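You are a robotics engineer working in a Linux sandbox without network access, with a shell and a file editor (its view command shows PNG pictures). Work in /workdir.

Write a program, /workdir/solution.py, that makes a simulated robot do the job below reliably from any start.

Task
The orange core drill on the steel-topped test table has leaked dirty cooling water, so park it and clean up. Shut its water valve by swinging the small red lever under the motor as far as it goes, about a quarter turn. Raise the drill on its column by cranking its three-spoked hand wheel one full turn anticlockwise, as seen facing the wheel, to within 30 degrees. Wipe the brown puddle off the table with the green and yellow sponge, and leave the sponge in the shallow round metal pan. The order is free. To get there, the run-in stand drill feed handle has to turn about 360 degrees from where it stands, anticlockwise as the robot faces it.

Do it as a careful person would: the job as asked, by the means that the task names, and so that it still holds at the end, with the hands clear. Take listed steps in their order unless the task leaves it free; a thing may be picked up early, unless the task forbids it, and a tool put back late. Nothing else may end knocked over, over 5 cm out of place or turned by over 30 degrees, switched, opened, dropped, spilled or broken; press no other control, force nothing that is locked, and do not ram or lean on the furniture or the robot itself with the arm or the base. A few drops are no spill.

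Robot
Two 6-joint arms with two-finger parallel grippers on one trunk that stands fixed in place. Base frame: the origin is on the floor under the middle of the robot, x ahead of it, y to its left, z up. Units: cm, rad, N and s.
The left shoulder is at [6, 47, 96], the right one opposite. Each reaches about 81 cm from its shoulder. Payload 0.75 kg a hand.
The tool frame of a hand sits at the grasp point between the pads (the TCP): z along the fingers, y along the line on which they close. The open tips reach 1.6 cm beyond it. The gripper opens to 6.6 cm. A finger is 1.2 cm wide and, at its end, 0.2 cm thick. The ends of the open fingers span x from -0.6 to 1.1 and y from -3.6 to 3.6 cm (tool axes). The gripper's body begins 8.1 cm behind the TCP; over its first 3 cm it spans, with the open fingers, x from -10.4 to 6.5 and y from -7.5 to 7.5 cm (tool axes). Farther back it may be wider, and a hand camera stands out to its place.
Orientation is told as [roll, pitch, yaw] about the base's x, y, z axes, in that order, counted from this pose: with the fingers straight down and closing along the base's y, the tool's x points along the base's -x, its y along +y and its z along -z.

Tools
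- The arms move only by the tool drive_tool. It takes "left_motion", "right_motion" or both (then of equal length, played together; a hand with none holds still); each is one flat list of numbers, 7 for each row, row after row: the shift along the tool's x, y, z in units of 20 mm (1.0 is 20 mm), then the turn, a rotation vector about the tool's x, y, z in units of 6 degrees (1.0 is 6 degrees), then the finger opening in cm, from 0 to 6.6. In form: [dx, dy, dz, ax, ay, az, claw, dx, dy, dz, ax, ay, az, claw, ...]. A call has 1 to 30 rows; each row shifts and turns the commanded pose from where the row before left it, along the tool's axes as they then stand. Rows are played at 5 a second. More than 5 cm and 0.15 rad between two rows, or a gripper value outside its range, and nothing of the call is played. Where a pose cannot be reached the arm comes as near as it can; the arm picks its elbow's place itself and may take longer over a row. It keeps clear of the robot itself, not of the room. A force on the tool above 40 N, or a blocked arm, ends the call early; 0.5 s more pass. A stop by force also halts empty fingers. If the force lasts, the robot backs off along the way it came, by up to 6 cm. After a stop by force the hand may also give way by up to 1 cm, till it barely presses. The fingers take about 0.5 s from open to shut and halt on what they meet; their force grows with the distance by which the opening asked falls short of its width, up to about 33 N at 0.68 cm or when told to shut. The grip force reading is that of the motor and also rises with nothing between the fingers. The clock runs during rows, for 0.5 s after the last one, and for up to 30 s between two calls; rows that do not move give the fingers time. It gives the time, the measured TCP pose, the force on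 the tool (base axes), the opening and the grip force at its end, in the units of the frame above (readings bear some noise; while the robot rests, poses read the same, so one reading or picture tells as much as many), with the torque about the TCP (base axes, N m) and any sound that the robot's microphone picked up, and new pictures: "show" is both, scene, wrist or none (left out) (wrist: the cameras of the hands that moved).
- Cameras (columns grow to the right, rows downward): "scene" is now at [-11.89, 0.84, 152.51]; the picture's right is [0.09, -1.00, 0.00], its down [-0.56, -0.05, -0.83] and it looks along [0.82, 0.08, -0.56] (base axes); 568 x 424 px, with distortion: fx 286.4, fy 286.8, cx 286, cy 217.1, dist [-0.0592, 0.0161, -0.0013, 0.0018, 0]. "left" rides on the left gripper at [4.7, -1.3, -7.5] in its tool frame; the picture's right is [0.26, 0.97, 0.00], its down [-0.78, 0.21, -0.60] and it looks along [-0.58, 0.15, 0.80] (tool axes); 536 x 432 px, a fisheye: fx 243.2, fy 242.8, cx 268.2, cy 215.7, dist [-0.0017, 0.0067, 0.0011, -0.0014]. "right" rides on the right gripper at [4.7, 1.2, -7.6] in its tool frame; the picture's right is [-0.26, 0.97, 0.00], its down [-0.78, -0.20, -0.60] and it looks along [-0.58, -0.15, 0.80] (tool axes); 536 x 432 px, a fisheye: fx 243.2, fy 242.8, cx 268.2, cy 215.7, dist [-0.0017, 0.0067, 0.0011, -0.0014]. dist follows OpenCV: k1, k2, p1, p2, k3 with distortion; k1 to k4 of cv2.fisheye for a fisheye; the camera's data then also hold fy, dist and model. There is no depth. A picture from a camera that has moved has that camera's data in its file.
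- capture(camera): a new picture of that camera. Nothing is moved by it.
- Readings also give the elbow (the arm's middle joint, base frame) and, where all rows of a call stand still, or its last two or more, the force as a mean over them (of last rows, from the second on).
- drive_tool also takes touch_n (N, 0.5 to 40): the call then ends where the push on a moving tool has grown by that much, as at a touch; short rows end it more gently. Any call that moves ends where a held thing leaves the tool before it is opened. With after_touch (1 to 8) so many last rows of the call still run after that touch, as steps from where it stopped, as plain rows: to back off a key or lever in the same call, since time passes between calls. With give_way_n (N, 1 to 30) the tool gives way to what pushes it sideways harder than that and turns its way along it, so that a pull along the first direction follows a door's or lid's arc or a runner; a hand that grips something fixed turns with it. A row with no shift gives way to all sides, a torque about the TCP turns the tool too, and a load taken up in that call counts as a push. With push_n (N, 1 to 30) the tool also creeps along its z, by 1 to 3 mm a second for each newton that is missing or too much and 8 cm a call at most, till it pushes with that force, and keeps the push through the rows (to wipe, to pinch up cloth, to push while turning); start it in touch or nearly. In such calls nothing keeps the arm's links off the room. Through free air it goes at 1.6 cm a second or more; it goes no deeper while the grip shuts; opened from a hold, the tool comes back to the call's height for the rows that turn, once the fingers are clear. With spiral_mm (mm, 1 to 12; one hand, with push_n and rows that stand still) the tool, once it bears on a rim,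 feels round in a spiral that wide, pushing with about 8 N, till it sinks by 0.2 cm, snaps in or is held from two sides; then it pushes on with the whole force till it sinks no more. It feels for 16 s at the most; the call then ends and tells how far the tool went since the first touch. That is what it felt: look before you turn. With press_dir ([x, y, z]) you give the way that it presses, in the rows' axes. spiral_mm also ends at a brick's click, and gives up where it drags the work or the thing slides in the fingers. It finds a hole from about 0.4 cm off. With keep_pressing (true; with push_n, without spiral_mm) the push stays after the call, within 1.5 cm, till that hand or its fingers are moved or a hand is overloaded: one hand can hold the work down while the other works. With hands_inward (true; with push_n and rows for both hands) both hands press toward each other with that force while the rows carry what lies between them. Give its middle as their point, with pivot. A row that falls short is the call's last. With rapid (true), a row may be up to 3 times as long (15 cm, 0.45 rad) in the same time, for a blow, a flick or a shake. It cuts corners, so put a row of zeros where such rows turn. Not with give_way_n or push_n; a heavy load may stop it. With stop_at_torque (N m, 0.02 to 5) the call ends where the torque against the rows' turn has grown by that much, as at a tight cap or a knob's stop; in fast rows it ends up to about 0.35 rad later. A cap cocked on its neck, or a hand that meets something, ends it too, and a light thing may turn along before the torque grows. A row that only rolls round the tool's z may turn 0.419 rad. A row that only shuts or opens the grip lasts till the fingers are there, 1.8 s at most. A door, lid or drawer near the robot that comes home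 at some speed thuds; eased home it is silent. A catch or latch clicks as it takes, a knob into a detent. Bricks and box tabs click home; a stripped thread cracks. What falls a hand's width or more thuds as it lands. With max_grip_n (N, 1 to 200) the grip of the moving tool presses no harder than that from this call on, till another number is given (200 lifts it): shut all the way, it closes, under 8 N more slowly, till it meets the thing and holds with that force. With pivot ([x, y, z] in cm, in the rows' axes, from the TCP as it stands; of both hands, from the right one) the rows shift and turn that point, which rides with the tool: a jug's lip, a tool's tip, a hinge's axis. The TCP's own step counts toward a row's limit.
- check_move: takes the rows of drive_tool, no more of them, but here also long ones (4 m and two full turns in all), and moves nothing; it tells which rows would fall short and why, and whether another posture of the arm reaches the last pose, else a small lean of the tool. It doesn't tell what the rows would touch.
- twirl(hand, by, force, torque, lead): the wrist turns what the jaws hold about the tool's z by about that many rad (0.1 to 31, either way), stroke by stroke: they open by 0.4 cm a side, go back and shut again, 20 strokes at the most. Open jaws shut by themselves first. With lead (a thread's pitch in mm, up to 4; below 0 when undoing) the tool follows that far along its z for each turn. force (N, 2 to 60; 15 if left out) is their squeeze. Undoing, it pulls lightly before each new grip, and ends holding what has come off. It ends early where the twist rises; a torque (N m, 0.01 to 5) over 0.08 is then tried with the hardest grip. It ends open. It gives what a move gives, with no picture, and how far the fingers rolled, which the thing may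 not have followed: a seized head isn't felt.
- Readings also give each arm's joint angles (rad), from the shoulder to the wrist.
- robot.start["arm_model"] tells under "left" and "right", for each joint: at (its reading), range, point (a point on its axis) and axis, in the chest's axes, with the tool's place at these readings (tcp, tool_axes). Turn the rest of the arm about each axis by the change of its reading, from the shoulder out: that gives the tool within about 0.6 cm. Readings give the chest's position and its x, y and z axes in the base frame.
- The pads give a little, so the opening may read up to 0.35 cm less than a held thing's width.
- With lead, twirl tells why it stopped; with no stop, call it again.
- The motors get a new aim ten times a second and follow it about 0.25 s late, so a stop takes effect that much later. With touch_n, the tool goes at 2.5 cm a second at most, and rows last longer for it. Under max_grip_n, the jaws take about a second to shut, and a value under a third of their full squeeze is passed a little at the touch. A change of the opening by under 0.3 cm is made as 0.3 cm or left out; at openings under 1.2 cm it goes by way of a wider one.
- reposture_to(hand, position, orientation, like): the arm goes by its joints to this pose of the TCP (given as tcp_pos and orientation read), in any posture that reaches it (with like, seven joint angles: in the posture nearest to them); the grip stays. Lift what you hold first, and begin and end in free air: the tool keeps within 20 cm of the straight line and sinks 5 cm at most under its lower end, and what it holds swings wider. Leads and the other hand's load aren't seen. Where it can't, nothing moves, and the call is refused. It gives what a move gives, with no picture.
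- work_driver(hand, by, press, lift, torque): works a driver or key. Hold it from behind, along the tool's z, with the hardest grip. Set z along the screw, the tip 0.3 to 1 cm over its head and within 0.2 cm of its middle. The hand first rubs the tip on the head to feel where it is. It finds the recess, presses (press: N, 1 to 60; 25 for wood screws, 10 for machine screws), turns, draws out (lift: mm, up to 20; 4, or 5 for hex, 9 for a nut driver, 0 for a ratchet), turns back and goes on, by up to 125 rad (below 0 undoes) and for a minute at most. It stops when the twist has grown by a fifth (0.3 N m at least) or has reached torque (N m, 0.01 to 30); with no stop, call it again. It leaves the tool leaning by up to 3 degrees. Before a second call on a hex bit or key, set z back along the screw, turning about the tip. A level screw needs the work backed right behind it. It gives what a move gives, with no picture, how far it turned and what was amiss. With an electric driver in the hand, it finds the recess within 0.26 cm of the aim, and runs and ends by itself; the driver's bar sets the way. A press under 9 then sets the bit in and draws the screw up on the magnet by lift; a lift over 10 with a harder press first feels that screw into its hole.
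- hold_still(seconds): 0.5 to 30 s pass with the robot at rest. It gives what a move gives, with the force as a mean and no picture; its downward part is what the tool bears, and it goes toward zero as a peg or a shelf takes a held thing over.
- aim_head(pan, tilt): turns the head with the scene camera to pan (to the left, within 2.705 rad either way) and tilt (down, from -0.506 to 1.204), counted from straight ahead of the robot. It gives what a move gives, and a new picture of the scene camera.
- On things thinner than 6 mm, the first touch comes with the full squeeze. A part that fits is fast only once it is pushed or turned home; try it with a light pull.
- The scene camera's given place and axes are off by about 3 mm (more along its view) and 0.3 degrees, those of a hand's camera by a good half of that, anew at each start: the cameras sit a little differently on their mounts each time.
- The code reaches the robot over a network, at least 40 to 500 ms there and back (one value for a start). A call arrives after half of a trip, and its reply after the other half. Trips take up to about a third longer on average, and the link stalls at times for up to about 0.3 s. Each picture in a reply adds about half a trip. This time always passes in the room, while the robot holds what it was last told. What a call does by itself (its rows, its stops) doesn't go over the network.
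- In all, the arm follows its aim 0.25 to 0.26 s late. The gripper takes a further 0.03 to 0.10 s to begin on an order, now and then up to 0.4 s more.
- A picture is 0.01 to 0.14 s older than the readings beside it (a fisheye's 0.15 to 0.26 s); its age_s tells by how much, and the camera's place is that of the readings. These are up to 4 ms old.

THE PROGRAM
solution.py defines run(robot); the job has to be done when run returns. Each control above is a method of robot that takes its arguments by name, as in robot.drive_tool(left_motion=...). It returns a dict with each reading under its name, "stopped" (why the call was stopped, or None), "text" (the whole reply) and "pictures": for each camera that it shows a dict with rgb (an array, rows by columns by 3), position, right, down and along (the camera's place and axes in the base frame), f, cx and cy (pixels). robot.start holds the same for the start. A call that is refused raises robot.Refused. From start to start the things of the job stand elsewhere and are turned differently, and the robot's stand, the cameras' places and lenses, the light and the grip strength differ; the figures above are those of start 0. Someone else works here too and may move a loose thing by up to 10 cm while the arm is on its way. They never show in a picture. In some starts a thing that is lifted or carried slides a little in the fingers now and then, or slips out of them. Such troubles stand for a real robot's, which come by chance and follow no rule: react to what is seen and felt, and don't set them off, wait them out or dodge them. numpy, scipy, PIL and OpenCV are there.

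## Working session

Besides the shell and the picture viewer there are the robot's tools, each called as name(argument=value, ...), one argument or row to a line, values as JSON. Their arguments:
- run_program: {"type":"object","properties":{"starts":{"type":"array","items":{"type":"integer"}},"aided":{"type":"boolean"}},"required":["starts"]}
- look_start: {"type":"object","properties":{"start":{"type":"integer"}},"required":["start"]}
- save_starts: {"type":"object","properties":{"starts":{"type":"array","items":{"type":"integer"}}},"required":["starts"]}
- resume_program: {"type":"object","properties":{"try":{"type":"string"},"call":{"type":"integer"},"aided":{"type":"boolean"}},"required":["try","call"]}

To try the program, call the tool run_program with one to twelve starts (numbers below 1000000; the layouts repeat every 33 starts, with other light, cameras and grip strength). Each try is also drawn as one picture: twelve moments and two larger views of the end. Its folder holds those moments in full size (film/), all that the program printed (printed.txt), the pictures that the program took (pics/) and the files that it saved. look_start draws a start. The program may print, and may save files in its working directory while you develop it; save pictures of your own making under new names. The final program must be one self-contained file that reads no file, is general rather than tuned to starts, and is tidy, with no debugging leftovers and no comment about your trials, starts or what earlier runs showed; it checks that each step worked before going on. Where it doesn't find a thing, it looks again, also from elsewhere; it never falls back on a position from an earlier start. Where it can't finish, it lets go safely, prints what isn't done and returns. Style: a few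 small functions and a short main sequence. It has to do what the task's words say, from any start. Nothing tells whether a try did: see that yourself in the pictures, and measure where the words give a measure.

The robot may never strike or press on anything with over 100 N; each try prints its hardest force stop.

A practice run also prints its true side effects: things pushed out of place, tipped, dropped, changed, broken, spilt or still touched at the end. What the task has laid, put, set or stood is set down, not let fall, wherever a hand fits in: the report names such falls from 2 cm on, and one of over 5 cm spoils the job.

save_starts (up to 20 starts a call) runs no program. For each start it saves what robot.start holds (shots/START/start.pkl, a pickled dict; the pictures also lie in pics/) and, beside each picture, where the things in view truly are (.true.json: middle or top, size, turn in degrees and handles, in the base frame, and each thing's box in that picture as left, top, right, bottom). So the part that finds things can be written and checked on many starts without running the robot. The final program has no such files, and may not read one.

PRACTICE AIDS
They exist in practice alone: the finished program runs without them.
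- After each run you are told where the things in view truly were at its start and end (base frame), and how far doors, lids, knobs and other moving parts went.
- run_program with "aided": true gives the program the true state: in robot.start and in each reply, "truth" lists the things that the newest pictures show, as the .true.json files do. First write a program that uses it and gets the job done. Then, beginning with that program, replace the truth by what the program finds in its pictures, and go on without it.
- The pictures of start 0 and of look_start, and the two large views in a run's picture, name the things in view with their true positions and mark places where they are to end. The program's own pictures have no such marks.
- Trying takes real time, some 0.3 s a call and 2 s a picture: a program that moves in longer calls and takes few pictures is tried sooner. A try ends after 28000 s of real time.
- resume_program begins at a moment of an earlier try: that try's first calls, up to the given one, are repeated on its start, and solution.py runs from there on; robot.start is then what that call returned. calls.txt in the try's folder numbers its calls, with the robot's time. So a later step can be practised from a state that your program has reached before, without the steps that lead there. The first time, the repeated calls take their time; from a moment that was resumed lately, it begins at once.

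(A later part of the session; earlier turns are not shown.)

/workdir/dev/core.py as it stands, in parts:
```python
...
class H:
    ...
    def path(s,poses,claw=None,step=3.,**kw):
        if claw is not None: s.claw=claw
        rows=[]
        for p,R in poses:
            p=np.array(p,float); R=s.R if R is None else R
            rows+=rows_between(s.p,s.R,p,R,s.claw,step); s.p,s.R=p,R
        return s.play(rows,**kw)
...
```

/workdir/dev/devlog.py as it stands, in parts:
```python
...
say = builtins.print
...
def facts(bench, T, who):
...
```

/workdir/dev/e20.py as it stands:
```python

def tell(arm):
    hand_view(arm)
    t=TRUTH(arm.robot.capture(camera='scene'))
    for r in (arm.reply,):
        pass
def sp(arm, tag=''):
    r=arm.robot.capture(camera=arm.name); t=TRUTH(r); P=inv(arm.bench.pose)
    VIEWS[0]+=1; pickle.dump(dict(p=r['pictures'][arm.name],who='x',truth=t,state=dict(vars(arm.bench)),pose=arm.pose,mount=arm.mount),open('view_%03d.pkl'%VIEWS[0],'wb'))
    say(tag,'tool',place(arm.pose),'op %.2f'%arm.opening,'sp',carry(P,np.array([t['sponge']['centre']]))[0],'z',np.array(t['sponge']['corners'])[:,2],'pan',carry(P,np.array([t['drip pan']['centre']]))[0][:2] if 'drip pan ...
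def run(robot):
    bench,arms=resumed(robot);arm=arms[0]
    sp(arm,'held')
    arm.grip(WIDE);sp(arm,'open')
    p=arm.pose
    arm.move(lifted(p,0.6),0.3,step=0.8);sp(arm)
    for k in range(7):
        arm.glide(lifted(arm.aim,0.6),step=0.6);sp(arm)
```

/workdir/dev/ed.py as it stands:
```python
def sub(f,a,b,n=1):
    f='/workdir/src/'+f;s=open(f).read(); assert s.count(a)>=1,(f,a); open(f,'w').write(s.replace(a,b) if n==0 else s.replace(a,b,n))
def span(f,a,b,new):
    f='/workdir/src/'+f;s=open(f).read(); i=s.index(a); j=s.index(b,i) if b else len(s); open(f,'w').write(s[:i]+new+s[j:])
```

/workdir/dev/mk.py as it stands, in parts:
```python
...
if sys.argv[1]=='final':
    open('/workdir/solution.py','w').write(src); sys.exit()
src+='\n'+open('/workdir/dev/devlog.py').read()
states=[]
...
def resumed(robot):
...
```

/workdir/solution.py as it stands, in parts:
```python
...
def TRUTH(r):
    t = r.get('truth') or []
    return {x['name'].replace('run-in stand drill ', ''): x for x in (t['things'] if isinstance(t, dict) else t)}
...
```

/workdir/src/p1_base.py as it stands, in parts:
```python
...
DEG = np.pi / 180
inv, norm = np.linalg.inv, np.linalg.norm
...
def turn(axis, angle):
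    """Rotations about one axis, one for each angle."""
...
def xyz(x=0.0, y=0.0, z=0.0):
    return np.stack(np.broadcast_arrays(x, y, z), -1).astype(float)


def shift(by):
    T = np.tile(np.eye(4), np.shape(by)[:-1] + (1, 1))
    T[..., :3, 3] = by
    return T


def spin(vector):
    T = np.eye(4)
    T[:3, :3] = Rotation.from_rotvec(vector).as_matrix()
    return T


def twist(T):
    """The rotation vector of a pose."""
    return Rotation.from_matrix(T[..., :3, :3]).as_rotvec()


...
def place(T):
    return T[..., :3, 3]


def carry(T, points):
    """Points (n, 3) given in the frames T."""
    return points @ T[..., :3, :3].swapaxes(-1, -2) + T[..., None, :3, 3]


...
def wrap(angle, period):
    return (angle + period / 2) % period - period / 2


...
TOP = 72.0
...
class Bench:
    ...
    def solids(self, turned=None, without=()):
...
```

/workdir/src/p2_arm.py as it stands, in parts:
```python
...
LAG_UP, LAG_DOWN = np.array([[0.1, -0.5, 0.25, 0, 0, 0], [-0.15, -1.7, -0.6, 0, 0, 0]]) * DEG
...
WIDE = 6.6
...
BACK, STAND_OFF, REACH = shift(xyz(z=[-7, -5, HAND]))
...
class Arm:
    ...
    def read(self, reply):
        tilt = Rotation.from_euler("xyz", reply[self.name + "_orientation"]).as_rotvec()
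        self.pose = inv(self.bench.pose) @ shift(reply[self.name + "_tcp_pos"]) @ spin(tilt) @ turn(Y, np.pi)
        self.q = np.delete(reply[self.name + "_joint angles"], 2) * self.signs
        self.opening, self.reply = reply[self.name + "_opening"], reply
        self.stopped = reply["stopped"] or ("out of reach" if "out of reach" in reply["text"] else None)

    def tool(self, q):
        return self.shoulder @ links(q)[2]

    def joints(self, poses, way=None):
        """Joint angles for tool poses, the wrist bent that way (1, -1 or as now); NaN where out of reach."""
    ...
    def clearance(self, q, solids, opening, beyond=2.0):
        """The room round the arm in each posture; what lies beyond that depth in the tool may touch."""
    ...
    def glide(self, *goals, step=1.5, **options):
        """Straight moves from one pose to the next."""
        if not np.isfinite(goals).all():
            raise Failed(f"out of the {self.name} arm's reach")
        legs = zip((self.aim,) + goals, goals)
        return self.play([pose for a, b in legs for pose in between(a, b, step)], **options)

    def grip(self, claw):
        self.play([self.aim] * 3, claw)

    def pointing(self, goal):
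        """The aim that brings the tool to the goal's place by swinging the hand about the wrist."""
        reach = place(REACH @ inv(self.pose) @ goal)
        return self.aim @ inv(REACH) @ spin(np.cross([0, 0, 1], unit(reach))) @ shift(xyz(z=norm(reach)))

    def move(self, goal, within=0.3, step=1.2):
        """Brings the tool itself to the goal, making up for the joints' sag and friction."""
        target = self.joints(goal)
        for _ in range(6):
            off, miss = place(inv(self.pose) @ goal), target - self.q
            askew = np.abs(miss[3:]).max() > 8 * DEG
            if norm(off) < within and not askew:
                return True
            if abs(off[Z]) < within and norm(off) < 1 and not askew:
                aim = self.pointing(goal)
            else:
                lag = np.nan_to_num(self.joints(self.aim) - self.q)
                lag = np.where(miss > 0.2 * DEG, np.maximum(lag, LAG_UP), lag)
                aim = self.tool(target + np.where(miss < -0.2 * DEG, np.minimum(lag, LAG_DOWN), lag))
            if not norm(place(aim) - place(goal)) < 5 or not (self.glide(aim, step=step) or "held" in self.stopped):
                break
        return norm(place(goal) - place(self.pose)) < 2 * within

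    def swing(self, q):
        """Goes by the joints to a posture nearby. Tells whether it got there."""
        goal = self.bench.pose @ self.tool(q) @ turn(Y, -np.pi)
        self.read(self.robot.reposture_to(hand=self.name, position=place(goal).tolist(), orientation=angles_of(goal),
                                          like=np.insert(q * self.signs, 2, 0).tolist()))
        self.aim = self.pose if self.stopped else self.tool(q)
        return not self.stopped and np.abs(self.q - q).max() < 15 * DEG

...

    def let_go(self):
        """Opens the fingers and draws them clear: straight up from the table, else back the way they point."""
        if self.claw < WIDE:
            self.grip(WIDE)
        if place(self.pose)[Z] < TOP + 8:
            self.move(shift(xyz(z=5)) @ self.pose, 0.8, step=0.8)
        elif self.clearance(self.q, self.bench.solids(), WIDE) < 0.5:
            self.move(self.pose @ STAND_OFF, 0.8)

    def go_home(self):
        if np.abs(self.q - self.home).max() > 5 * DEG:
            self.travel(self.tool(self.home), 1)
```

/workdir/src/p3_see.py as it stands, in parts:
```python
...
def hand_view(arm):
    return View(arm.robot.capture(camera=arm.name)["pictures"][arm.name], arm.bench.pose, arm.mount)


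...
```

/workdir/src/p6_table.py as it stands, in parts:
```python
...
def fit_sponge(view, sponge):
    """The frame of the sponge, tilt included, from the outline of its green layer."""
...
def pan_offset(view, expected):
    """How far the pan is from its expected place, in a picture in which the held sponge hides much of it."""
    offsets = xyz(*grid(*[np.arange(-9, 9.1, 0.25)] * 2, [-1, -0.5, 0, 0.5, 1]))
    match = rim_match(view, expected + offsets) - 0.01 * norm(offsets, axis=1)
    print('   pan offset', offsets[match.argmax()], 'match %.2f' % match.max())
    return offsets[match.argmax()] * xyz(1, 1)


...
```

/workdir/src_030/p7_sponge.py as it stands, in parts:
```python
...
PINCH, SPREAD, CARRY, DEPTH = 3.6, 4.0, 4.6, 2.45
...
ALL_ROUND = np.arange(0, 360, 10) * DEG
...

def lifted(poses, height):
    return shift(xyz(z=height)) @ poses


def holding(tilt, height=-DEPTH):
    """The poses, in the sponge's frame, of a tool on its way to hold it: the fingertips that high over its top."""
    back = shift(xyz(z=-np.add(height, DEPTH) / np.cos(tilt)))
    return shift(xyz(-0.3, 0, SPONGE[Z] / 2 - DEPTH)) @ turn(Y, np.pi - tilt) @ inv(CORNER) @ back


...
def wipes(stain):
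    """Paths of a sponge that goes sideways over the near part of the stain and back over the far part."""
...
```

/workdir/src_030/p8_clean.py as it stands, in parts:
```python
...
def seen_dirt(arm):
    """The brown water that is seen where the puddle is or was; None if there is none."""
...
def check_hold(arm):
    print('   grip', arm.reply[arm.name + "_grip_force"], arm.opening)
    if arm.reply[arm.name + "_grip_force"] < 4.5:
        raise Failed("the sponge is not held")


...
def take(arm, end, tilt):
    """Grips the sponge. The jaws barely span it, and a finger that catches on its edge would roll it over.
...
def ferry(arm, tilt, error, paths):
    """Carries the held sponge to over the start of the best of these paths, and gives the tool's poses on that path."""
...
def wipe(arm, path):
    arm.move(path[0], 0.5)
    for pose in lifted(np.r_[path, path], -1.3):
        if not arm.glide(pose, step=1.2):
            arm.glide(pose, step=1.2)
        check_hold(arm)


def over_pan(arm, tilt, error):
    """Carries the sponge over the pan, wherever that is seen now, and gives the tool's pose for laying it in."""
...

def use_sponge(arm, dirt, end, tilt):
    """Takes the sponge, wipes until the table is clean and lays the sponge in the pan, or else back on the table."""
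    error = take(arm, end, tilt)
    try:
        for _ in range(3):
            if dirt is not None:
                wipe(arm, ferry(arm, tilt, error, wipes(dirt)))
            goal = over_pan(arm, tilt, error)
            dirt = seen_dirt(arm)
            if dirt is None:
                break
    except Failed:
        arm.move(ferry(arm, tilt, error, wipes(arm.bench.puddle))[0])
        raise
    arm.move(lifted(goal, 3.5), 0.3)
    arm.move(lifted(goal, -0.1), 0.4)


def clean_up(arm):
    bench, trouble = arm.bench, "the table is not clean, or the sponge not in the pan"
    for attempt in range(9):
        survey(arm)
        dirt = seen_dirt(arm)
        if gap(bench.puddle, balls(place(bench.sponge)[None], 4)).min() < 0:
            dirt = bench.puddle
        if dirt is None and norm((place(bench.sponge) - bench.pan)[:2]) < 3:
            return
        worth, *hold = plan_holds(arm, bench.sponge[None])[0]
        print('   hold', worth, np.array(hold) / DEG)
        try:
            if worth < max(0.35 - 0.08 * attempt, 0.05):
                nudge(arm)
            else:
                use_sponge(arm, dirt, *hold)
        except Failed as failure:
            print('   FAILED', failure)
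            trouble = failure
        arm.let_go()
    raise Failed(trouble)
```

```bash
cd /workdir; python3 - <<'E'
s=open('dev/e20.py').read()
s=s[:s.index('def run')].replace(""",'z',np.array(t['sponge']['corners'])[:,2]""",",'yaw %.0f/%.0f'%(float(facts(arm.bench,t,'').split()[-1]),wrap(np.arctan2(-arm.pose[0,1],arm.pose[1,1]),np.pi)/DEG)")
open('dev/e20h.py','w').write(s)
open('dev/e20.py','w').write(s+'''
def run(robot):
    bench,arms=resumed(robot);arm=arms[0]
    low=lifted(arm.pose,0.2)
    for trial,(dy,yaw,step) in enumerate([(0,0,0.8),(0,0,0.2),(0.8,0,0.8),(0.8,0,0.2),(0,6,0.8),(0,6,0.2),(0,-6,0.8),(0,-6,0.2)]):
        arm.grip(WIDE);sp(arm,'open')
        arm.move(lifted(arm.pose,1.9)@shift(xyz(y=dy))@turn(Z,yaw*DEG),0.5,step=step);sp(arm,'  up %s'%((dy,yaw,step),))
        arm.move(low,0.4,step=0.5)
        arm.grip(PINCH)
''')
E
python3 dev/mk.py e20.py 030_start9 197
```

```text
(no output)
```

resume_program(
  try="030_start9",
  call=197,
  aided=true,
)

```text
start 9: the program ran to its end; ended at 373 s after 58 calls; force stops 0; side effects: sponge tipped; picture: runs/033_start9/film.png
truly, at the start (base frame, cm): run-in stand drill water valve middle [73.3, -37.5, 92.1], turned to 80.0 degrees (shut 0.0, open 80.0); run-in stand drill feed handle middle [66.2, -29.2, 108.5], turned to 0.1 degrees (shut 0.0, open 360.0); sponge middle [71.5, 24.6, 73.6]; drip pan middle [57.4, 23.4, 73.5], turned 178.0 degrees
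truly, at the end (base frame, cm): run-in stand drill water valve middle [73.3, -35.9, 103.0], turned to 0.0 degrees (shut 0.0, open 80.0); run-in stand drill feed handle middle [66.2, -29.2, 117.2], turned to -354.4 degrees (shut 0.0, open 360.0); sponge middle [57.8, 24.8, 75.5]; drip pan middle [57.6, 23.9, 73.5], turned 178.0 degrees; run-in stand power switch middle [73.8, 22.8, 77.8], turned to 0.0 degrees (shut 0.0, open 90.0); run-in stand volts dial middle [73.8, 11.2, 77.8], turned to 0.0 degrees (shut 0.0, open 180.0); run-in stand drill plug middle [79.8, -1.0, 86.0], turned -90.0 degrees; core bit middle [64.8, 15.2, 34.0], turned -101.0 degrees
truly, parts that move: run-in stand drill water valve turns from 0 (shut) to 80 (open) degrees: 80 at the start, 0 to 80 on the way, 0 at the end; run-in stand drill feed handle turns from 0 (shut) to 360 (open) degrees: 0.1 at the start, -354.4 to 0.1 on the way, -354.4 at the end; run-in stand power switch turns from 0 (shut) to 90 (open) degrees: 0 at the start, 0 to 0 on the way, 0 at the end; run-in stand volts dial turns from 0 (shut) to 180 (open) degrees: 0 at the start, 0 to 0 on the way, 0 at the end
open tool [-17.1  53.9  74.2] op 6.55 sp [-17.   53.6  73.9] yaw -57/-61 pan [-16.8  53.1]
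  up (0, 0, 0.8) tool [-17.   53.9  76.5] op 6.58 sp [-17.1  53.6  73.9] yaw -54/-61 pan [-16.9  53.1]
open tool [-16.5  54.3  74.9] op 6.60 sp [-16.2  53.8  73.9] yaw -52/-59 pan [-16.9  53.1]
  up (0, 0, 0.2) tool [-16.4  54.3  77. ] op 6.60 sp [-16.1  53.8  73.9] yaw -52/-59 pan [-16.9  53.1]
open tool [-16.7  54.1  74.8] op 6.60 sp [-16.4  53.5  73.9] yaw -52/-60 pan [-16.9  53.1]
  up (0.8, 0, 0.8) tool [-16.   54.5  76.9] op 6.60 sp [-15.7  53.8  74.2] yaw -51/-60 pan [-16.9  53.1]
open tool [-16.7  54.2  75. ] op 6.60 sp [-16.1  53.3  73.9] yaw -49/-60 pan [-16.9  53.1]
  up (0.8, 0, 0.2) tool [-16.1  54.5  77. ] op 6.60 sp [-15.5  53.6  75.8] yaw -50/-59 pan [-16.9  53.1]
open tool [-16.6  54.3  75.2] op 6.60 sp [-16.   53.9  74.7] yaw -43/-60 pan [-16.9  53.1]
  up (0, 6, 0.8) tool [-16.8  54.3  77. ] op 6.60 sp [-16.2  53.9  75.9] yaw -50/-65 pan [-16.9  53.1]
open tool [-16.7  54.2  75. ] op 6.58 sp [-15.5  54.5  75.5] yaw -49/-60 pan [-16.9  53.1]
  up (0, 6, 0.2) tool [-16.6  54.3  77. ] op 6.58 sp [-15.5  54.5  75.5] yaw -49/-65 pan [-16.9  53.1]
open tool [-16.7  54.2  74.9] op 6.58 sp [-16.3  54.1  75.5] yaw -54/-60 pan [-16.9  53.1]
  up (0, -6, 0.8) tool [-16.5  54.1  76.9] op 6.58 sp [-16.3  54.1  75.5] yaw -54/-55 pan [-16.9  53.1]
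open tool [-16.9  54.3  74.6] op 6.58 sp [-16.4  54.   75.5] yaw -54/-60 pan [-16.9  53.1]
  up (0, -6, 0.2) tool [-17.   54.4  76.7] op 6.58 sp [-16.4  54.2  75.5] yaw -53/-55 pan [-16.9  53.2]
```

```bash
cd /workdir; cat > dev/x2.py <<'E'
import sys; sys.path.insert(0,'/workdir/dev')
from ed import *
span('p2_arm.py','    def move(','    def swing(','''    def lag_toward(self, target):
        """How far the aim has to lead each joint, against its sag and friction, on the way to a posture."""
        lag, miss = np.nan_to_num(self.joints(self.aim) - self.q), target - self.q
        return np.select([miss > 0.2 * DEG, miss < -0.2 * DEG], [np.maximum(lag, LAG_UP), np.minimum(lag, LAG_DOWN)], lag)

    def move(self, goal, within=0.3, step=1.2):
        """Brings the tool itself, rather than its aim, to the goal."""
        target = self.joints(goal)
        for _ in range(6):
            off, askew = place(inv(self.pose) @ goal), np.abs(target - self.q)[3:].max() > 8 * DEG
            if norm(off) < within and not askew:
                return True
            sideways = abs(off[Z]) < within and norm(off) < 1 and not askew
            aim = self.pointing(goal) if sideways else self.tool(target + self.lag_toward(target))
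            if not norm(place(aim) - place(goal)) < 5 or not (self.glide(aim, step=step) or "held" in self.stopped):
                break
        return norm(place(goal) - place(self.pose)) < 2 * within

''')
span('p2_arm.py','    def let_go(','    def go_home(','''    def let_go(self):
        """Opens the fingers and draws them clear: straight up from the table, else back the way they point."""
        if place(self.pose)[Z] < TOP + 8:
            up = self.joints(lifted(self.pose, [0.3, 5]))
            eased, clear = self.tool(up + self.lag_toward(up[1]))
            self.glide(eased, step=0.6)  # the hand drifts as the joints reverse: let that be over before it opens
            self.grip(WIDE)
            self.glide(clear, step=0.5)
        else:
            self.grip(WIDE)
            if self.clearance(self.q, self.bench.solids(), WIDE) < 0.5:
                self.move(self.pose @ STAND_OFF, 0.8)

''')
sub('p7_sponge.py','''def lifted(poses, height):
    return shift(xyz(z=height)) @ poses


''','')
sub('p1_base.py','def spin(','''def lifted(poses, height):
    return shift(xyz(z=height)) @ poses


def spin(''')
sub('p8_clean.py','''    arm.move(lifted(goal, 3.5), 0.3)
    arm.move(lifted(goal, -0.1), 0.4)
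''','''    lay(arm, goal)
''')
sub('p8_clean.py','def use_sponge(','''def lay(arm, goal):
    """Lowers the sponge into the pan and stirs a little, which leaves room all round it for letting go."""
    arm.move(lifted(goal, 3.5), 0.3)
    arm.move(goal, 0.5)
    circle = shift(0.9 * xyz(np.cos(ALL_ROUND[::4]), np.sin(ALL_ROUND[::4]))) @ arm.pose
    arm.glide(*map(arm.pointing, circle), arm.aim)


def use_sponge(''')
E
python3 dev/x2.py; cat dev/e20h.py > dev/e20.py; cat >> dev/e20.py <<'E'
def run(robot):
    bench,arms=resumed(robot);arm=arms[0]
    goal=arm.pose.copy();goal[2,3]=74.5
    for off in [(0,0),(1.3,0),(-1.3,0),(0,-1.6),(0,1.3),(1.5,1.2)]:
        r=robot.capture(camera='left');t=TRUTH(r);P=inv(bench.pose)
        d=carry(P,np.array([t['drip pan']['centre']]))[0]-carry(P,np.array([t['sponge']['centre']]))[0]
        goal[:2,3]=place(arm.pose)[:2]+d[:2]+off
        arm.move(lifted(goal, 4.5), 0.4)
        arm.move(lifted(goal, 3.5), 0.3)
        arm.move(goal, 0.5);sp(arm,'down %s'%(off,))
        circle = shift(0.9 * xyz(np.cos(ALL_ROUND[::4]), np.sin(ALL_ROUND[::4]))) @ arm.pose
        arm.glide(*map(arm.pointing, circle), arm.aim);sp(arm,'  stirred')
        up = arm.joints(lifted(arm.pose, [0.3, 2, 5]))
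        eased, clear, _ = arm.tool(up + arm.lag_toward(up[2]))
        arm.glide(eased, step=0.6);sp(arm,'  eased');low=arm.pose
        arm.grip(WIDE)
        arm.glide(clear, step=0.5);sp(arm,'  up')
        arm.move(lifted(low,-.3),0.4,step=.5);arm.grip(PINCH);arm.move(lifted(low,4.3),0.6)
E
python3 dev/mk.py e20.py 030_start9 197; python3 - <<'E'
s=open('/workdir/solution.py').read()
s=s.replace("    goal=arm.pose.copy();goal[2,3]=74.5\n","    goal=arm.pose.copy();goal[2,3]=74.5;arm.move(lifted(goal,4.5),.5)\n")
open('/workdir/solution.py','w').write(s)
E
```

```text
(no output)
```

resume_program(
  try="030_start9",
  call=197,
  aided=true,
)

```text
start 9: the program ran to its end; ended at 417 s after 113 calls; force stops 0; side effects: sponge is still touched; picture: runs/034_start9/film.png
truly, at the start (base frame, cm): run-in stand drill water valve middle [73.3, -37.5, 92.1], turned to 80.0 degrees (shut 0.0, open 80.0); run-in stand drill feed handle middle [66.2, -29.2, 108.5], turned to 0.1 degrees (shut 0.0, open 360.0); sponge middle [71.5, 24.6, 73.6]; drip pan middle [57.4, 23.4, 73.5], turned 178.0 degrees
truly, at the end (base frame, cm): run-in stand drill water valve middle [73.3, -35.9, 103.0], turned to 0.0 degrees (shut 0.0, open 80.0); run-in stand drill feed handle middle [66.2, -29.2, 117.2], turned to -354.4 degrees (shut 0.0, open 360.0); sponge middle [59.8, 24.4, 78.3]; drip pan middle [58.6, 23.7, 73.5], turned 179.0 degrees; run-in stand power switch middle [73.8, 22.8, 77.8], turned to 0.0 degrees (shut 0.0, open 90.0); run-in stand volts dial middle [73.8, 11.2, 77.8], turned to 0.0 degrees (shut 0.0, open 180.0); run-in stand drill plug middle [79.8, -1.0, 86.0], turned -90.0 degrees
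truly, parts that move: run-in stand drill water valve turns from 0 (shut) to 80 (open) degrees: 80 at the start, 0 to 80 on the way, 0 at the end; run-in stand drill feed handle turns from 0 (shut) to 360 (open) degrees: 0.1 at the start, -354.4 to 0.1 on the way, -354.4 at the end; run-in stand power switch turns from 0 (shut) to 90 (open) degrees: 0 at the start, 0 to 0 on the way, 0 at the end; run-in stand volts dial turns from 0 (shut) to 180 (open) degrees: 0 at the start, 0 to 0 on the way, 0 at the end
down (0, 0) tool [-17.   53.1  74.7] op 3.75 sp [-16.9  52.6  73.9] yaw -53/-60 pan [-17.1  52.7]
  stirred tool [-17.   52.8  74.3] op 3.75 sp [-16.8  52.3  73.9] yaw -54/-60 pan [-17.3  52.7]
  eased tool [-16.9  52.9  75. ] op 3.73 sp [-16.7  52.4  74. ] yaw -53/-60 pan [-17.3  52.8]
  up tool [-16.9  52.9  76.6] op 6.60 sp [-16.7  52.4  73.9] yaw -55/-60 pan [-17.3  52.8]
down (1.3, 0) tool [-16.3  53.4  74.8] op 3.75 sp [-16.   52.9  73.9] yaw -53/-60 pan [-17.3  52.8]
  stirred tool [-16.1  53.1  74.5] op 3.75 sp [-15.8  52.5  73.9] yaw -52/-60 pan [-16.7  52.8]
  eased tool [-16.1  53.1  75. ] op 3.73 sp [-15.7  52.6  74.1] yaw -53/-60 pan [-16.7  52.8]
  up tool [-15.9  53.3  76.6] op 6.60 sp [-15.7  52.8  73.9] yaw -54/-60 pan [-16.7  52.8]
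down (-1.3, 0) tool [-17.9  53.1  74.8] op 3.75 sp [-17.8  52.8  73.9] yaw -55/-60 pan [-16.7  52.8]
  stirred tool [-17.8  52.7  74.4] op 3.75 sp [-17.7  52.3  73.9] yaw -55/-60 pan [-16.9  52.8]
  eased tool [-17.8  52.8  74.9] op 3.73 sp [-17.7  52.4  74. ] yaw -55/-60 pan [-16.9  52.8]
  up tool [-17.9  52.8  76.5] op 6.60 sp [-17.7  52.4  73.9] yaw -55/-60 pan [-16.9  52.8]
down (0, -1.6) tool [-17.3  51.7  74.8] op 3.75 sp [-17.1  51.2  74.6] yaw -56/-60 pan [-16.9  52.7]
  stirred tool [-17.   51.4  74.4] op 3.75 sp [-16.7  50.8  73.9] yaw -53/-60 pan [-16.5  51.9]
  eased tool [-17.1  51.4  74.7] op 3.75 sp [-16.8  50.8  74.1] yaw -54/-60 pan [-16.5  51.9]
  up tool [-17.1  51.5  76.4] op 6.60 sp [-16.7  50.8  73.9] yaw -54/-60 pan [-16.5  51.9]
down (0, 1.3) tool [-16.7  53.9  74.9] op 3.75 sp [-16.3  53.2  74.1] yaw -53/-60 pan [-16.5  51.9]
  stirred tool [-16.3  53.8  74.4] op 3.77 sp [-16.   53.2  73.9] yaw -51/-59 pan [-16.8  52.3]
  eased tool [-16.3  53.9  74.8] op 3.75 sp [-16.   53.3  74.1] yaw -52/-59 pan [-16.8  52.3]
  up tool [-16.3  53.9  76.5] op 6.55 sp [-16.   53.3  73.9] yaw -53/-59 pan [-16.6  52.5]
down (1.5, 1.2) tool [-15.4  54.3  74.9] op 3.73 sp [-15.   53.7  74. ] yaw -50/-60 pan [-16.6  52.5]
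  stirred tool [-15.   54.2  74.5] op 3.75 sp [-14.6  53.6  73.9] yaw -51/-59 pan [-15.9  53. ]
  eased tool [-15.1  54.2  75. ] op 3.70 sp [-14.7  53.6  74.1] yaw -51/-59 pan [-15.9  53. ]
  up tool [-15.   54.2  76.6] op 6.60 sp [-14.8  53.6  73.9] yaw -51/-59 pan [-15.9  53. ]
```

```bash
cd /workdir; cat dev/e20h.py > dev/e20.py; cat >> dev/e20.py <<'E'
def stir(arm):
    circle = shift(1.3 * xyz(np.cos(ALL_ROUND[::4]), np.sin(ALL_ROUND[::4]))) @ arm.pose
    arm.glide(*map(arm.pointing, circle), arm.aim)
def run(robot):
    bench,arms=resumed(robot);arm=arms[0]
    tilt=np.arccos(-arm.pose[2,2]);say('tilt',tilt/DEG)
    sponge=arm.pose@inv(holding(tilt))
    arm.grip(WIDE);arm.move(lifted(arm.pose,5),.8,step=.8);sp(arm,'left')
    for k in range(2):
        v=hand_view(arm)
        try:
            s=fit_sponge(v,sponge);d=inv(sponge)@s;say('fit',place(d),twist(d)/DEG)
        except Failed as e: say(e)
        say('pan',pan_offset(v,place(sponge)-xyz(z=1.9)))
        if k: break
        arm.grip(SPREAD)
        arm.move(sponge@holding(tilt,-1.2),.5,step=.6);sp(arm,'pressed')
        stir(arm);sp(arm,'stirred')
        arm.move(lifted(arm.pose,4),1);arm.grip(WIDE);sp(arm,'after')
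E
python3 dev/mk.py e20.py 030_start9 197
```

```text
(no output)
```

resume_program(
  try="030_start9",
  call=197,
  aided=true,
)

```text
start 9: the program ran to its end; ended at 307 s after 15 calls; force stops 0; side effects: none; picture: runs/035_start9/film.png
truly, at the start (base frame, cm): run-in stand drill water valve middle [73.3, -37.5, 92.1], turned to 80.0 degrees (shut 0.0, open 80.0); run-in stand drill feed handle middle [66.2, -29.2, 108.5], turned to 0.1 degrees (shut 0.0, open 360.0); sponge middle [71.5, 24.6, 73.6]; drip pan middle [57.4, 23.4, 73.5], turned 178.0 degrees
truly, at the end (base frame, cm): run-in stand drill water valve middle [73.3, -35.9, 103.0], turned to 0.0 degrees (shut 0.0, open 80.0); run-in stand drill feed handle middle [66.2, -29.2, 117.2], turned to -354.4 degrees (shut 0.0, open 360.0); sponge middle [56.2, 23.8, 73.9]; drip pan middle [57.3, 23.9, 73.5], turned 178.0 degrees; run-in stand power switch middle [73.8, 22.8, 77.8], turned to 0.0 degrees (shut 0.0, open 90.0); run-in stand volts dial middle [73.8, 11.2, 77.8], turned to 0.0 degrees (shut 0.0, open 180.0); run-in stand drill plug middle [79.8, -1.0, 86.0], turned -90.0 degrees
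truly, parts that move: run-in stand drill water valve turns from 0 (shut) to 80 (open) degrees: 80 at the start, 0 to 80 on the way, 0 at the end; run-in stand drill feed handle turns from 0 (shut) to 360 (open) degrees: 0.1 at the start, -354.4 to 0.1 on the way, -354.4 at the end; run-in stand power switch turns from 0 (shut) to 90 (open) degrees: 0 at the start, 0 to 0 on the way, 0 at the end; run-in stand volts dial turns from 0 (shut) to 180 (open) degrees: 0 at the start, 0 to 0 on the way, 0 at the end
tilt 35.008375703390094
left tool [-17.2  54.   79.4] op 6.58 sp [-17.4  52.8  75.4] yaw -69/-61 pan [-17.1  53.1]
the sponge does not lie as expected
pan [-1.5  0.   0. ]
pressed tool [-17.2  55.1  76. ] op 3.98 sp [-17.8  53.1  74. ] yaw -65/-59 pan [-17.1  53.1]
stirred tool [-17.2  54.7  75.3] op 4.00 sp [-18.1  52.7  73.9] yaw -70/-59 pan [-17.2  53.2]
after tool [-17.5  55.1  79.4] op 6.58 sp [-18.3  53.1  73.9] yaw -69/-59 pan [-17.2  53.2]
fit [ 0.  -1.5 -0.1] [ -0.1  -2.7 -13.9]
pan [-0.5 -0.8  0. ]
```

```bash
cd /workdir; cat > dev/x2.py <<'E'
import sys; sys.path.insert(0,'/workdir/dev')
from ed import *
span('p8_clean.py','def lay(','def clean_up(','''def stir(arm):
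    """Moves the fingertips once round a small circle."""
    circle = shift(1.3 * xyz(np.cos(ALL_ROUND[::4]), np.sin(ALL_ROUND[::4]))) @ arm.pose
    arm.glide(*map(arm.pointing, circle), arm.aim)


def lies_flat(arm, sponge):
    with suppress(Failed):
        return norm(twist(inv(sponge) @ fit_sponge(hand_view(arm), sponge))[:2]) < 9 * DEG
    return False


def lay(arm, tilt, goal):
    """Sets the sponge down in the pan. Stirring gets it off the rim and leaves room all round for letting go."""
    arm.move(lifted(goal, 3.5), 0.3)
    arm.move(goal, 0.5)
    sponge = arm.pose @ inv(holding(tilt))
    stir(arm)
    arm.let_go()
    for _ in range(3):
        if lies_flat(arm, sponge):
            return
        arm.grip(SPREAD)
        arm.move(sponge @ holding(tilt, -1.2), 0.5, step=0.6)
        stir(arm)
        arm.move(lifted(arm.pose, 4), 1.0)
        arm.grip(WIDE)


def use_sponge(arm, dirt, end, tilt):
    """Takes the sponge, wipes until the table is clean and lays the sponge in the pan, or else back on the table."""
    error = take(arm, end, tilt)
    low = place(arm.pose)[Z]
    try:
        for _ in range(3):
            if dirt is not None:
                wipe(arm, ferry(arm, tilt, error, wipes(dirt)))
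            goal = over_pan(arm, tilt, error)
            dirt = seen_dirt(arm)
            if dirt is None:
                break
    except Failed:
        check_hold(arm)
        with suppress(Failed):
            ferry(arm, tilt, error, wipes(arm.bench.puddle))
        arm.move(lifted(arm.pose, low - place(arm.pose)[Z]))
        raise
    lay(arm, tilt, goal)


''')
E
python3 dev/x2.py; python3 dev/mk.py -
```

```text
(no output)
```

run_program(
  starts=[39,61,34,36,40,41,43,44],
  aided=true,
)

```text
start 39: the program ran to its end; ended at 275 s after 164 calls; force stops 3, the hardest at 48 N; side effects: none; picture: runs/036_start39/film.png
truly, at the start (base frame, cm): run-in stand drill water valve middle [25.3, -71.3, 92.1], turned to 80.0 degrees (shut 0.0, open 80.0); run-in stand drill feed handle middle [26.2, -60.4, 108.5], turned to 0.1 degrees (shut 0.0, open 360.0); sponge middle [61.3, -22.1, 73.6]; drip pan middle [52.7, -13.1, 73.5], turned -135.0 degrees; run-in stand drill carriage lock middle [40.0, -59.0, 109.0], turned to 0.0 degrees (shut 0.0, open 180.0); run-in stand drill carriage middle [27.4, -71.6, 110.5], slid to -0.0 (shut 0.0, open 26.0); run-in stand drill plug middle [55.7, -50.1, 86.0], turned -135.0 degrees; run-in stand drill cord middle [46.6, -67.5, 84.8]; run-in stand drill spindle middle [22.6, -76.4, 88.0], turned to 0.0 degrees (shut 0.0, open 360.0)
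truly, at the end (base frame, cm): run-in stand drill water valve middle [26.5, -70.2, 102.8], turned to 0.0 degrees (shut 0.0, open 80.0); run-in stand drill feed handle middle [26.2, -60.4, 117.0], turned to -346.9 degrees (shut 0.0, open 360.0); sponge middle [52.8, -13.8, 73.9]; drip pan middle [52.9, -13.1, 73.5], turned -133.0 degrees; run-in stand drill carriage middle [27.4, -71.6, 119.0], slid to 8.48 (shut 0.0, open 26.0); run-in stand drill switch middle [31.2, -68.2, 131.8], turned to -25.0 degrees (shut -25.0, open 25.0); run-in stand drill spindle middle [22.6, -76.4, 96.5], turned to 0.0 degrees (shut 0.0, open 360.0); run-in stand drill cord middle [45.0, -67.2, 89.7]; run-in stand drill plug middle [55.7, -50.1, 86.0], turned -135.0 degrees
truly, parts that move: run-in stand drill water valve turns from 0 (shut) to 80 (open) degrees: 80 at the start, 0 to 80 on the way, 0 at the end; run-in stand drill feed handle turns from 0 (shut) to 360 (open) degrees: 0.1 at the start, -347.8 to 1.5 on the way, -346.9 at the end; run-in stand drill carriage lock turns from 0 (shut) to 180 (open) degrees: 0 at the start, 0 to 0 on the way, -0 at the end; run-in stand drill carriage slides from 0 (shut) to 260 (open) mm: -0 at the start, -0.4 to 85 on the way, 84.8 at the end; run-in stand drill spindle turns from 0 (shut) to 360 (open) degrees: 0 at the start, 0 to 0 on the way, 0 at the end; run-in stand drill switch turns from -25 (shut) to 25 (open) degrees: -25 at the start, -25 to -25 on the way, -25 at the end; run-in stand volts dial turns from 0 (shut) to 180 (open) degrees: 0 at the start, 0 to 0 on the way, 0 at the end; run-in stand power switch turns from 0 (shut) to 90 (open) degrees: 0 at the start, 0 to 0 on the way, 0 at the end

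start 61: the program ran to its end; ended at 193 s after 138 calls; force stops 5, the hardest at 40 N; side effects: none; picture: runs/036_start61/film.png
truly, at the start (base frame, cm): run-in stand drill water valve middle [74.9, 35.9, 92.1], turned to 80.0 degrees (shut 0.0, open 80.0); run-in stand drill feed handle middle [63.9, 36.8, 108.5], turned to 0.1 degrees (shut 0.0, open 360.0); sponge middle [24.1, 76.2, 73.6]; drip pan middle [16.6, 63.3, 73.5], turned -45.0 degrees; run-in stand drill carriage lock middle [62.5, 50.6, 109.0], turned to 0.0 degrees (shut 0.0, open 180.0); run-in stand drill plug middle [53.6, 66.3, 86.0], turned -45.0 degrees; run-in stand drill switch middle [71.7, 41.8, 123.3], turned to -25.0 degrees (shut -25.0, open 25.0)
truly, at the end (base frame, cm): run-in stand drill water valve middle [73.7, 37.1, 102.9], turned to 0.0 degrees (shut 0.0, open 80.0); run-in stand drill feed handle middle [63.9, 36.8, 117.1], turned to -351.3 degrees (shut 0.0, open 360.0); sponge middle [17.4, 66.1, 73.9]; drip pan middle [16.9, 65.5, 73.5], turned -45.0 degrees; run-in stand drill carriage lock middle [62.5, 50.6, 117.6], turned to -0.0 degrees (shut 0.0, open 180.0); run-in stand drill plug middle [53.6, 66.3, 86.0], turned -45.0 degrees; run-in stand drill switch middle [71.7, 41.8, 131.9], turned to -25.0 degrees (shut -25.0, open 25.0)
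truly, parts that move: run-in stand drill water valve turns from 0 (shut) to 80 (open) degrees: 80 at the start, -0 to 80 on the way, 0 at the end; run-in stand drill feed handle turns from 0 (shut) to 360 (open) degrees: 0.1 at the start, -353.3 to 0.1 on the way, -351.3 at the end; run-in stand drill carriage lock turns from 0 (shut) to 180 (open) degrees: 0 at the start, 0 to 0 on the way, -0 at the end; run-in stand drill switch turns from -25 (shut) to 25 (open) degrees: -25 at the start, -25 to -25 on the way, -25 at the end; run-in stand drill carriage slides from 0 (shut) to 260 (open) mm: -0 at the start, -0 to 86.3 on the way, 85.8 at the end; run-in stand volts dial turns from 0 (shut) to 180 (open) degrees: 0 at the start, 0 to 0 on the way, 0 at the end; run-in stand drill spindle turns from 0 (shut) to 360 (open) degrees: 0 at the start, 0 to 0 on the way, 0 at the end; run-in stand power switch turns from 0 (shut) to 90 (open) degrees: 0 at the start, 0 to 0 on the way, 0 at the end

start 34: the program ran to its end; ended at 264 s after 143 calls; force stops 2, the hardest at 40 N; side effects: none; picture: runs/036_start34/film.png
truly, at the start (base frame, cm): run-in stand drill water valve middle [73.3, -32.5, 92.1], turned to 80.0 degrees (shut 0.0, open 80.0); run-in stand drill feed handle middle [66.2, -24.2, 108.5], turned to 0.1 degrees (shut 0.0, open 360.0); sponge middle [66.6, 28.3, 73.6]; drip pan middle [51.5, 28.0, 73.5], turned -90.0 degrees
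truly, at the end (base frame, cm): run-in stand drill water valve middle [73.3, -30.9, 102.9], turned to 0.0 degrees (shut 0.0, open 80.0); run-in stand drill feed handle middle [66.2, -24.2, 117.1], turned to -353.0 degrees (shut 0.0, open 360.0); sponge middle [51.6, 27.3, 73.9]; drip pan middle [51.6, 27.6, 73.5], turned -91.0 degrees
truly, parts that move: run-in stand drill water valve turns from 0 (shut) to 80 (open) degrees: 80 at the start, -0 to 80 on the way, 0 at the end; run-in stand drill feed handle turns from 0 (shut) to 360 (open) degrees: 0.1 at the start, -353.9 to 1.3 on the way, -353 at the end; run-in stand drill switch turns from -25 (shut) to 25 (open) degrees: -25 at the start, -25 to -25 on the way, -25 at the end; run-in stand drill carriage slides from 0 (shut) to 260 (open) mm: -0 at the start, -0.3 to 86.5 on the way, 86.3 at the end; run-in stand drill carriage lock turns from 0 (shut) to 180 (open) degrees: 0 at the start, 0 to 0 on the way, -0 at the end; run-in stand drill spindle turns from 0 (shut) to 360 (open) degrees: 0 at the start, 0 to 0 on the way, 0 at the end; run-in stand power switch turns from 0 (shut) to 90 (open) degrees: 0 at the start, 0 to 0 on the way, 0 at the end; run-in stand volts dial turns from 0 (shut) to 180 (open) degrees: 0 at the start, 0 to 0 on the way, 0 at the end

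start 36: the program ran to its end; ended at 224 s after 145 calls; force stops 2, the hardest at 40 N; side effects: none; picture: runs/036_start36/film.png
truly, at the start (base frame, cm): run-in stand drill water valve middle [73.3, -32.5, 92.1], turned to 80.0 degrees (shut 0.0, open 80.0); run-in stand drill feed handle middle [66.2, -24.2, 108.5], turned to 0.1 degrees (shut 0.0, open 360.0); sponge middle [67.8, 31.3, 73.6]; drip pan middle [51.5, 28.0, 73.5], turned -90.0 degrees
truly, at the end (base frame, cm): run-in stand drill water valve middle [73.3, -30.9, 103.0], turned to 0.0 degrees (shut 0.0, open 80.0); run-in stand drill feed handle middle [66.2, -24.2, 117.2], turned to -354.6 degrees (shut 0.0, open 360.0); sponge middle [52.1, 27.9, 73.9]; drip pan middle [51.7, 28.1, 73.5], turned -90.0 degrees
truly, parts that move: run-in stand drill water valve turns from 0 (shut) to 80 (open) degrees: 80 at the start, -0 to 80 on the way, 0 at the end; run-in stand drill feed handle turns from 0 (shut) to 360 (open) degrees: 0.1 at the start, -355.5 to 1.3 on the way, -354.6 at the end; run-in stand drill carriage slides from 0 (shut) to 260 (open) mm: -0 at the start, -0.3 to 86.9 on the way, 86.6 at the end; run-in stand drill switch turns from -25 (shut) to 25 (open) degrees: -25 at the start, -25 to -25 on the way, -25 at the end; run-in stand drill carriage lock turns from 0 (shut) to 180 (open) degrees: 0 at the start, 0 to 0 on the way, -0 at the end; run-in stand drill spindle turns from 0 (shut) to 360 (open) degrees: 0 at the start, 0 to 0 on the way, 0 at the end; run-in stand power switch turns from 0 (shut) to 90 (open) degrees: 0 at the start, 0 to 0 on the way, 0 at the end; run-in stand volts dial turns from 0 (shut) to 180 (open)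 degrees: 0 at the start, 0 to 0 on the way, 0 at the end

start 40: the program ran to its end; ended at 279 s after 164 calls; force stops 5, the hardest at 40 N; side effects: none; picture: runs/036_start40/film.png
truly, at the start (base frame, cm): run-in stand drill water valve middle [73.3, -32.5, 92.1], turned to 80.0 degrees (shut 0.0, open 80.0); run-in stand drill feed handle middle [66.2, -24.2, 108.5], turned to 0.1 degrees (shut 0.0, open 360.0); sponge middle [69.7, 30.9, 73.6]; drip pan middle [55.3, 28.3, 73.5], turned 90.0 degrees
truly, at the end (base frame, cm): run-in stand drill water valve middle [73.3, -30.9, 103.0], turned to 0.0 degrees (shut 0.0, open 80.0); run-in stand drill feed handle middle [66.2, -24.2, 117.2], turned to -354.6 degrees (shut 0.0, open 360.0); sponge middle [55.8, 29.6, 73.9]; drip pan middle [55.4, 29.3, 73.5], turned 96.0 degrees
truly, parts that move: run-in stand drill water valve turns from 0 (shut) to 80 (open) degrees: 80 at the start, -0 to 80 on the way, 0 at the end; run-in stand drill feed handle turns from 0 (shut) to 360 (open) degrees: 0.1 at the start, -355.4 to 0.3 on the way, -354.6 at the end; run-in stand drill switch turns from -25 (shut) to 25 (open) degrees: -25 at the start, -25 to -25 on the way, -25 at the end; run-in stand drill carriage slides from 0 (shut) to 260 (open) mm: -0 at the start, -0.1 to 86.8 on the way, 86.6 at the end; run-in stand drill carriage lock turns from 0 (shut) to 180 (open) degrees: 0 at the start, 0 to 0 on the way, -0 at the end; run-in stand drill spindle turns from 0 (shut) to 360 (open) degrees: 0 at the start, 0 to 0 on the way, 0 at the end; run-in stand volts dial turns from 0 (shut) to 180 (open) degrees: 0 at the start, 0 to 0 on the way, 0 at the end; run-in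 stand power switch turns from 0 (shut) to 90 (open) degrees: 0 at the start, 0 to 0 on the way, 0 at the end

start 41: the program ran to its end; ended at 224 s after 139 calls; force stops 1, the hardest at 40 N; side effects: none; picture: runs/036_start41/film.png
truly, at the start (base frame, cm): run-in stand drill water valve middle [73.3, -32.5, 92.1], turned to 80.0 degrees (shut 0.0, open 80.0); run-in stand drill feed handle middle [66.2, -24.2, 108.5], turned to 0.1 degrees (shut 0.0, open 360.0); sponge middle [65.5, 25.1, 73.6]; drip pan middle [51.0, 30.8, 73.5], turned 103.0 degrees
truly, at the end (base frame, cm): run-in stand drill water valve middle [73.3, -30.9, 103.0], turned to 0.0 degrees (shut 0.0, open 80.0); run-in stand drill feed handle middle [66.2, -24.2, 117.2], turned to -356.0 degrees (shut 0.0, open 360.0); sponge middle [51.4, 30.4, 73.9]; drip pan middle [51.1, 30.6, 73.5], turned 104.0 degrees
truly, parts that move: run-in stand drill water valve turns from 0 (shut) to 80 (open) degrees: 80 at the start, -0 to 80 on the way, 0 at the end; run-in stand drill feed handle turns from 0 (shut) to 360 (open) degrees: 0.1 at the start, -356.7 to 0.3 on the way, -356 at the end; run-in stand drill carriage slides from 0 (shut) to 260 (open) mm: -0 at the start, -0.1 to 87.2 on the way, 87 at the end; run-in stand drill switch turns from -25 (shut) to 25 (open) degrees: -25 at the start, -25 to -25 on the way, -25 at the end; run-in stand drill carriage lock turns from 0 (shut) to 180 (open) degrees: 0 at the start, 0 to 0 on the way, -0 at the end; run-in stand drill spindle turns from 0 (shut) to 360 (open) degrees: 0 at the start, 0 to 0 on the way, 0 at the end; run-in stand power switch turns from 0 (shut) to 90 (open) degrees: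 0 at the start, 0 to 0 on the way, 0 at the end; run-in stand volts dial turns from 0 (shut) to 180 (open) degrees: 0 at the start, 0 to 0 on the way, 0 at the end

start 43: the program ran to its end; ended at 205 s after 153 calls; force stops 0; side effects: none; picture: runs/036_start43/film.png
truly, at the start (base frame, cm): run-in stand drill water valve middle [73.3, -37.5, 92.1], turned to 80.0 degrees (shut 0.0, open 80.0); run-in stand drill feed handle middle [66.2, -29.2, 108.5], turned to 0.1 degrees (shut 0.0, open 360.0); sponge middle [66.4, 26.2, 73.6]; drip pan middle [51.8, 26.7, 73.5], turned -92.0 degrees
truly, at the end (base frame, cm): run-in stand drill water valve middle [73.3, -35.9, 103.2], turned to 0.0 degrees (shut 0.0, open 80.0); run-in stand drill feed handle middle [66.2, -29.2, 117.5], turned to -366.2 degrees (shut 0.0, open 360.0); sponge middle [52.2, 26.8, 73.9]; drip pan middle [51.8, 26.8, 73.5], turned -91.0 degrees
truly, parts that move: run-in stand drill water valve turns from 0 (shut) to 80 (open) degrees: 80 at the start, -0 to 80 on the way, 0 at the end; run-in stand drill feed handle turns from 0 (shut) to 360 (open) degrees: 0.1 at the start, -367.1 to 1.5 on the way, -366.2 at the end; run-in stand drill switch turns from -25 (shut) to 25 (open) degrees: -25 at the start, -25 to -25 on the way, -25 at the end; run-in stand drill carriage slides from 0 (shut) to 260 (open) mm: -0 at the start, -0.4 to 89.7 on the way, 89.5 at the end; run-in stand drill carriage lock turns from 0 (shut) to 180 (open) degrees: 0 at the start, 0 to 0 on the way, -0 at the end; run-in stand drill spindle turns from 0 (shut) to 360 (open) degrees: 0 at the start, 0 to 0 on the way, 0 at the end; run-in stand power switch turns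 from 0 (shut) to 90 (open) degrees: 0 at the start, 0 to 0 on the way, 0 at the end; run-in stand volts dial turns from 0 (shut) to 180 (open) degrees: 0 at the start, 0 to 0 on the way, 0 at the end

start 44: the program ran to its end; ended at 222 s after 125 calls; force stops 1, the hardest at 40 N; side effects: none; picture: runs/036_start44/film.png
truly, at the start (base frame, cm): run-in stand drill water valve middle [73.3, -32.5, 92.1], turned to 80.0 degrees (shut 0.0, open 80.0); run-in stand drill feed handle middle [66.2, -24.2, 108.5], turned to 0.1 degrees (shut 0.0, open 360.0); sponge middle [68.0, 34.2, 73.6]; drip pan middle [51.9, 30.5, 73.5], turned -162.0 degrees
truly, at the end (base frame, cm): run-in stand drill water valve middle [73.3, -30.9, 102.8], turned to 0.0 degrees (shut 0.0, open 80.0); run-in stand drill feed handle middle [66.2, -24.2, 117.0], turned to -347.8 degrees (shut 0.0, open 360.0); sponge middle [51.7, 30.9, 73.9]; drip pan middle [51.6, 30.8, 73.5], turned -161.0 degrees
truly, parts that move: run-in stand drill water valve turns from 0 (shut) to 80 (open) degrees: 80 at the start, -0 to 80 on the way, 0 at the end; run-in stand drill feed handle turns from 0 (shut) to 360 (open) degrees: 0.1 at the start, -348.6 to 0.2 on the way, -347.8 at the end; run-in stand drill carriage slides from 0 (shut) to 260 (open) mm: -0 at the start, -0 to 85.2 on the way, 85 at the end; run-in stand drill switch turns from -25 (shut) to 25 (open) degrees: -25 at the start, -25 to -25 on the way, -25 at the end; run-in stand drill carriage lock turns from 0 (shut) to 180 (open) degrees: 0 at the start, 0 to 0 on the way, -0 at the end; run-in stand drill spindle turns from 0 (shut) to 360 (open) degrees: 0 at the start, 0 to 0 on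 the way, 0 at the end; run-in stand power switch turns from 0 (shut) to 90 (open) degrees: 0 at the start, 0 to 0 on the way, 0 at the end; run-in stand volts dial turns from 0 (shut) to 180 (open) degrees: 0 at the start, 0 to 0 on the way, 0 at the end
```

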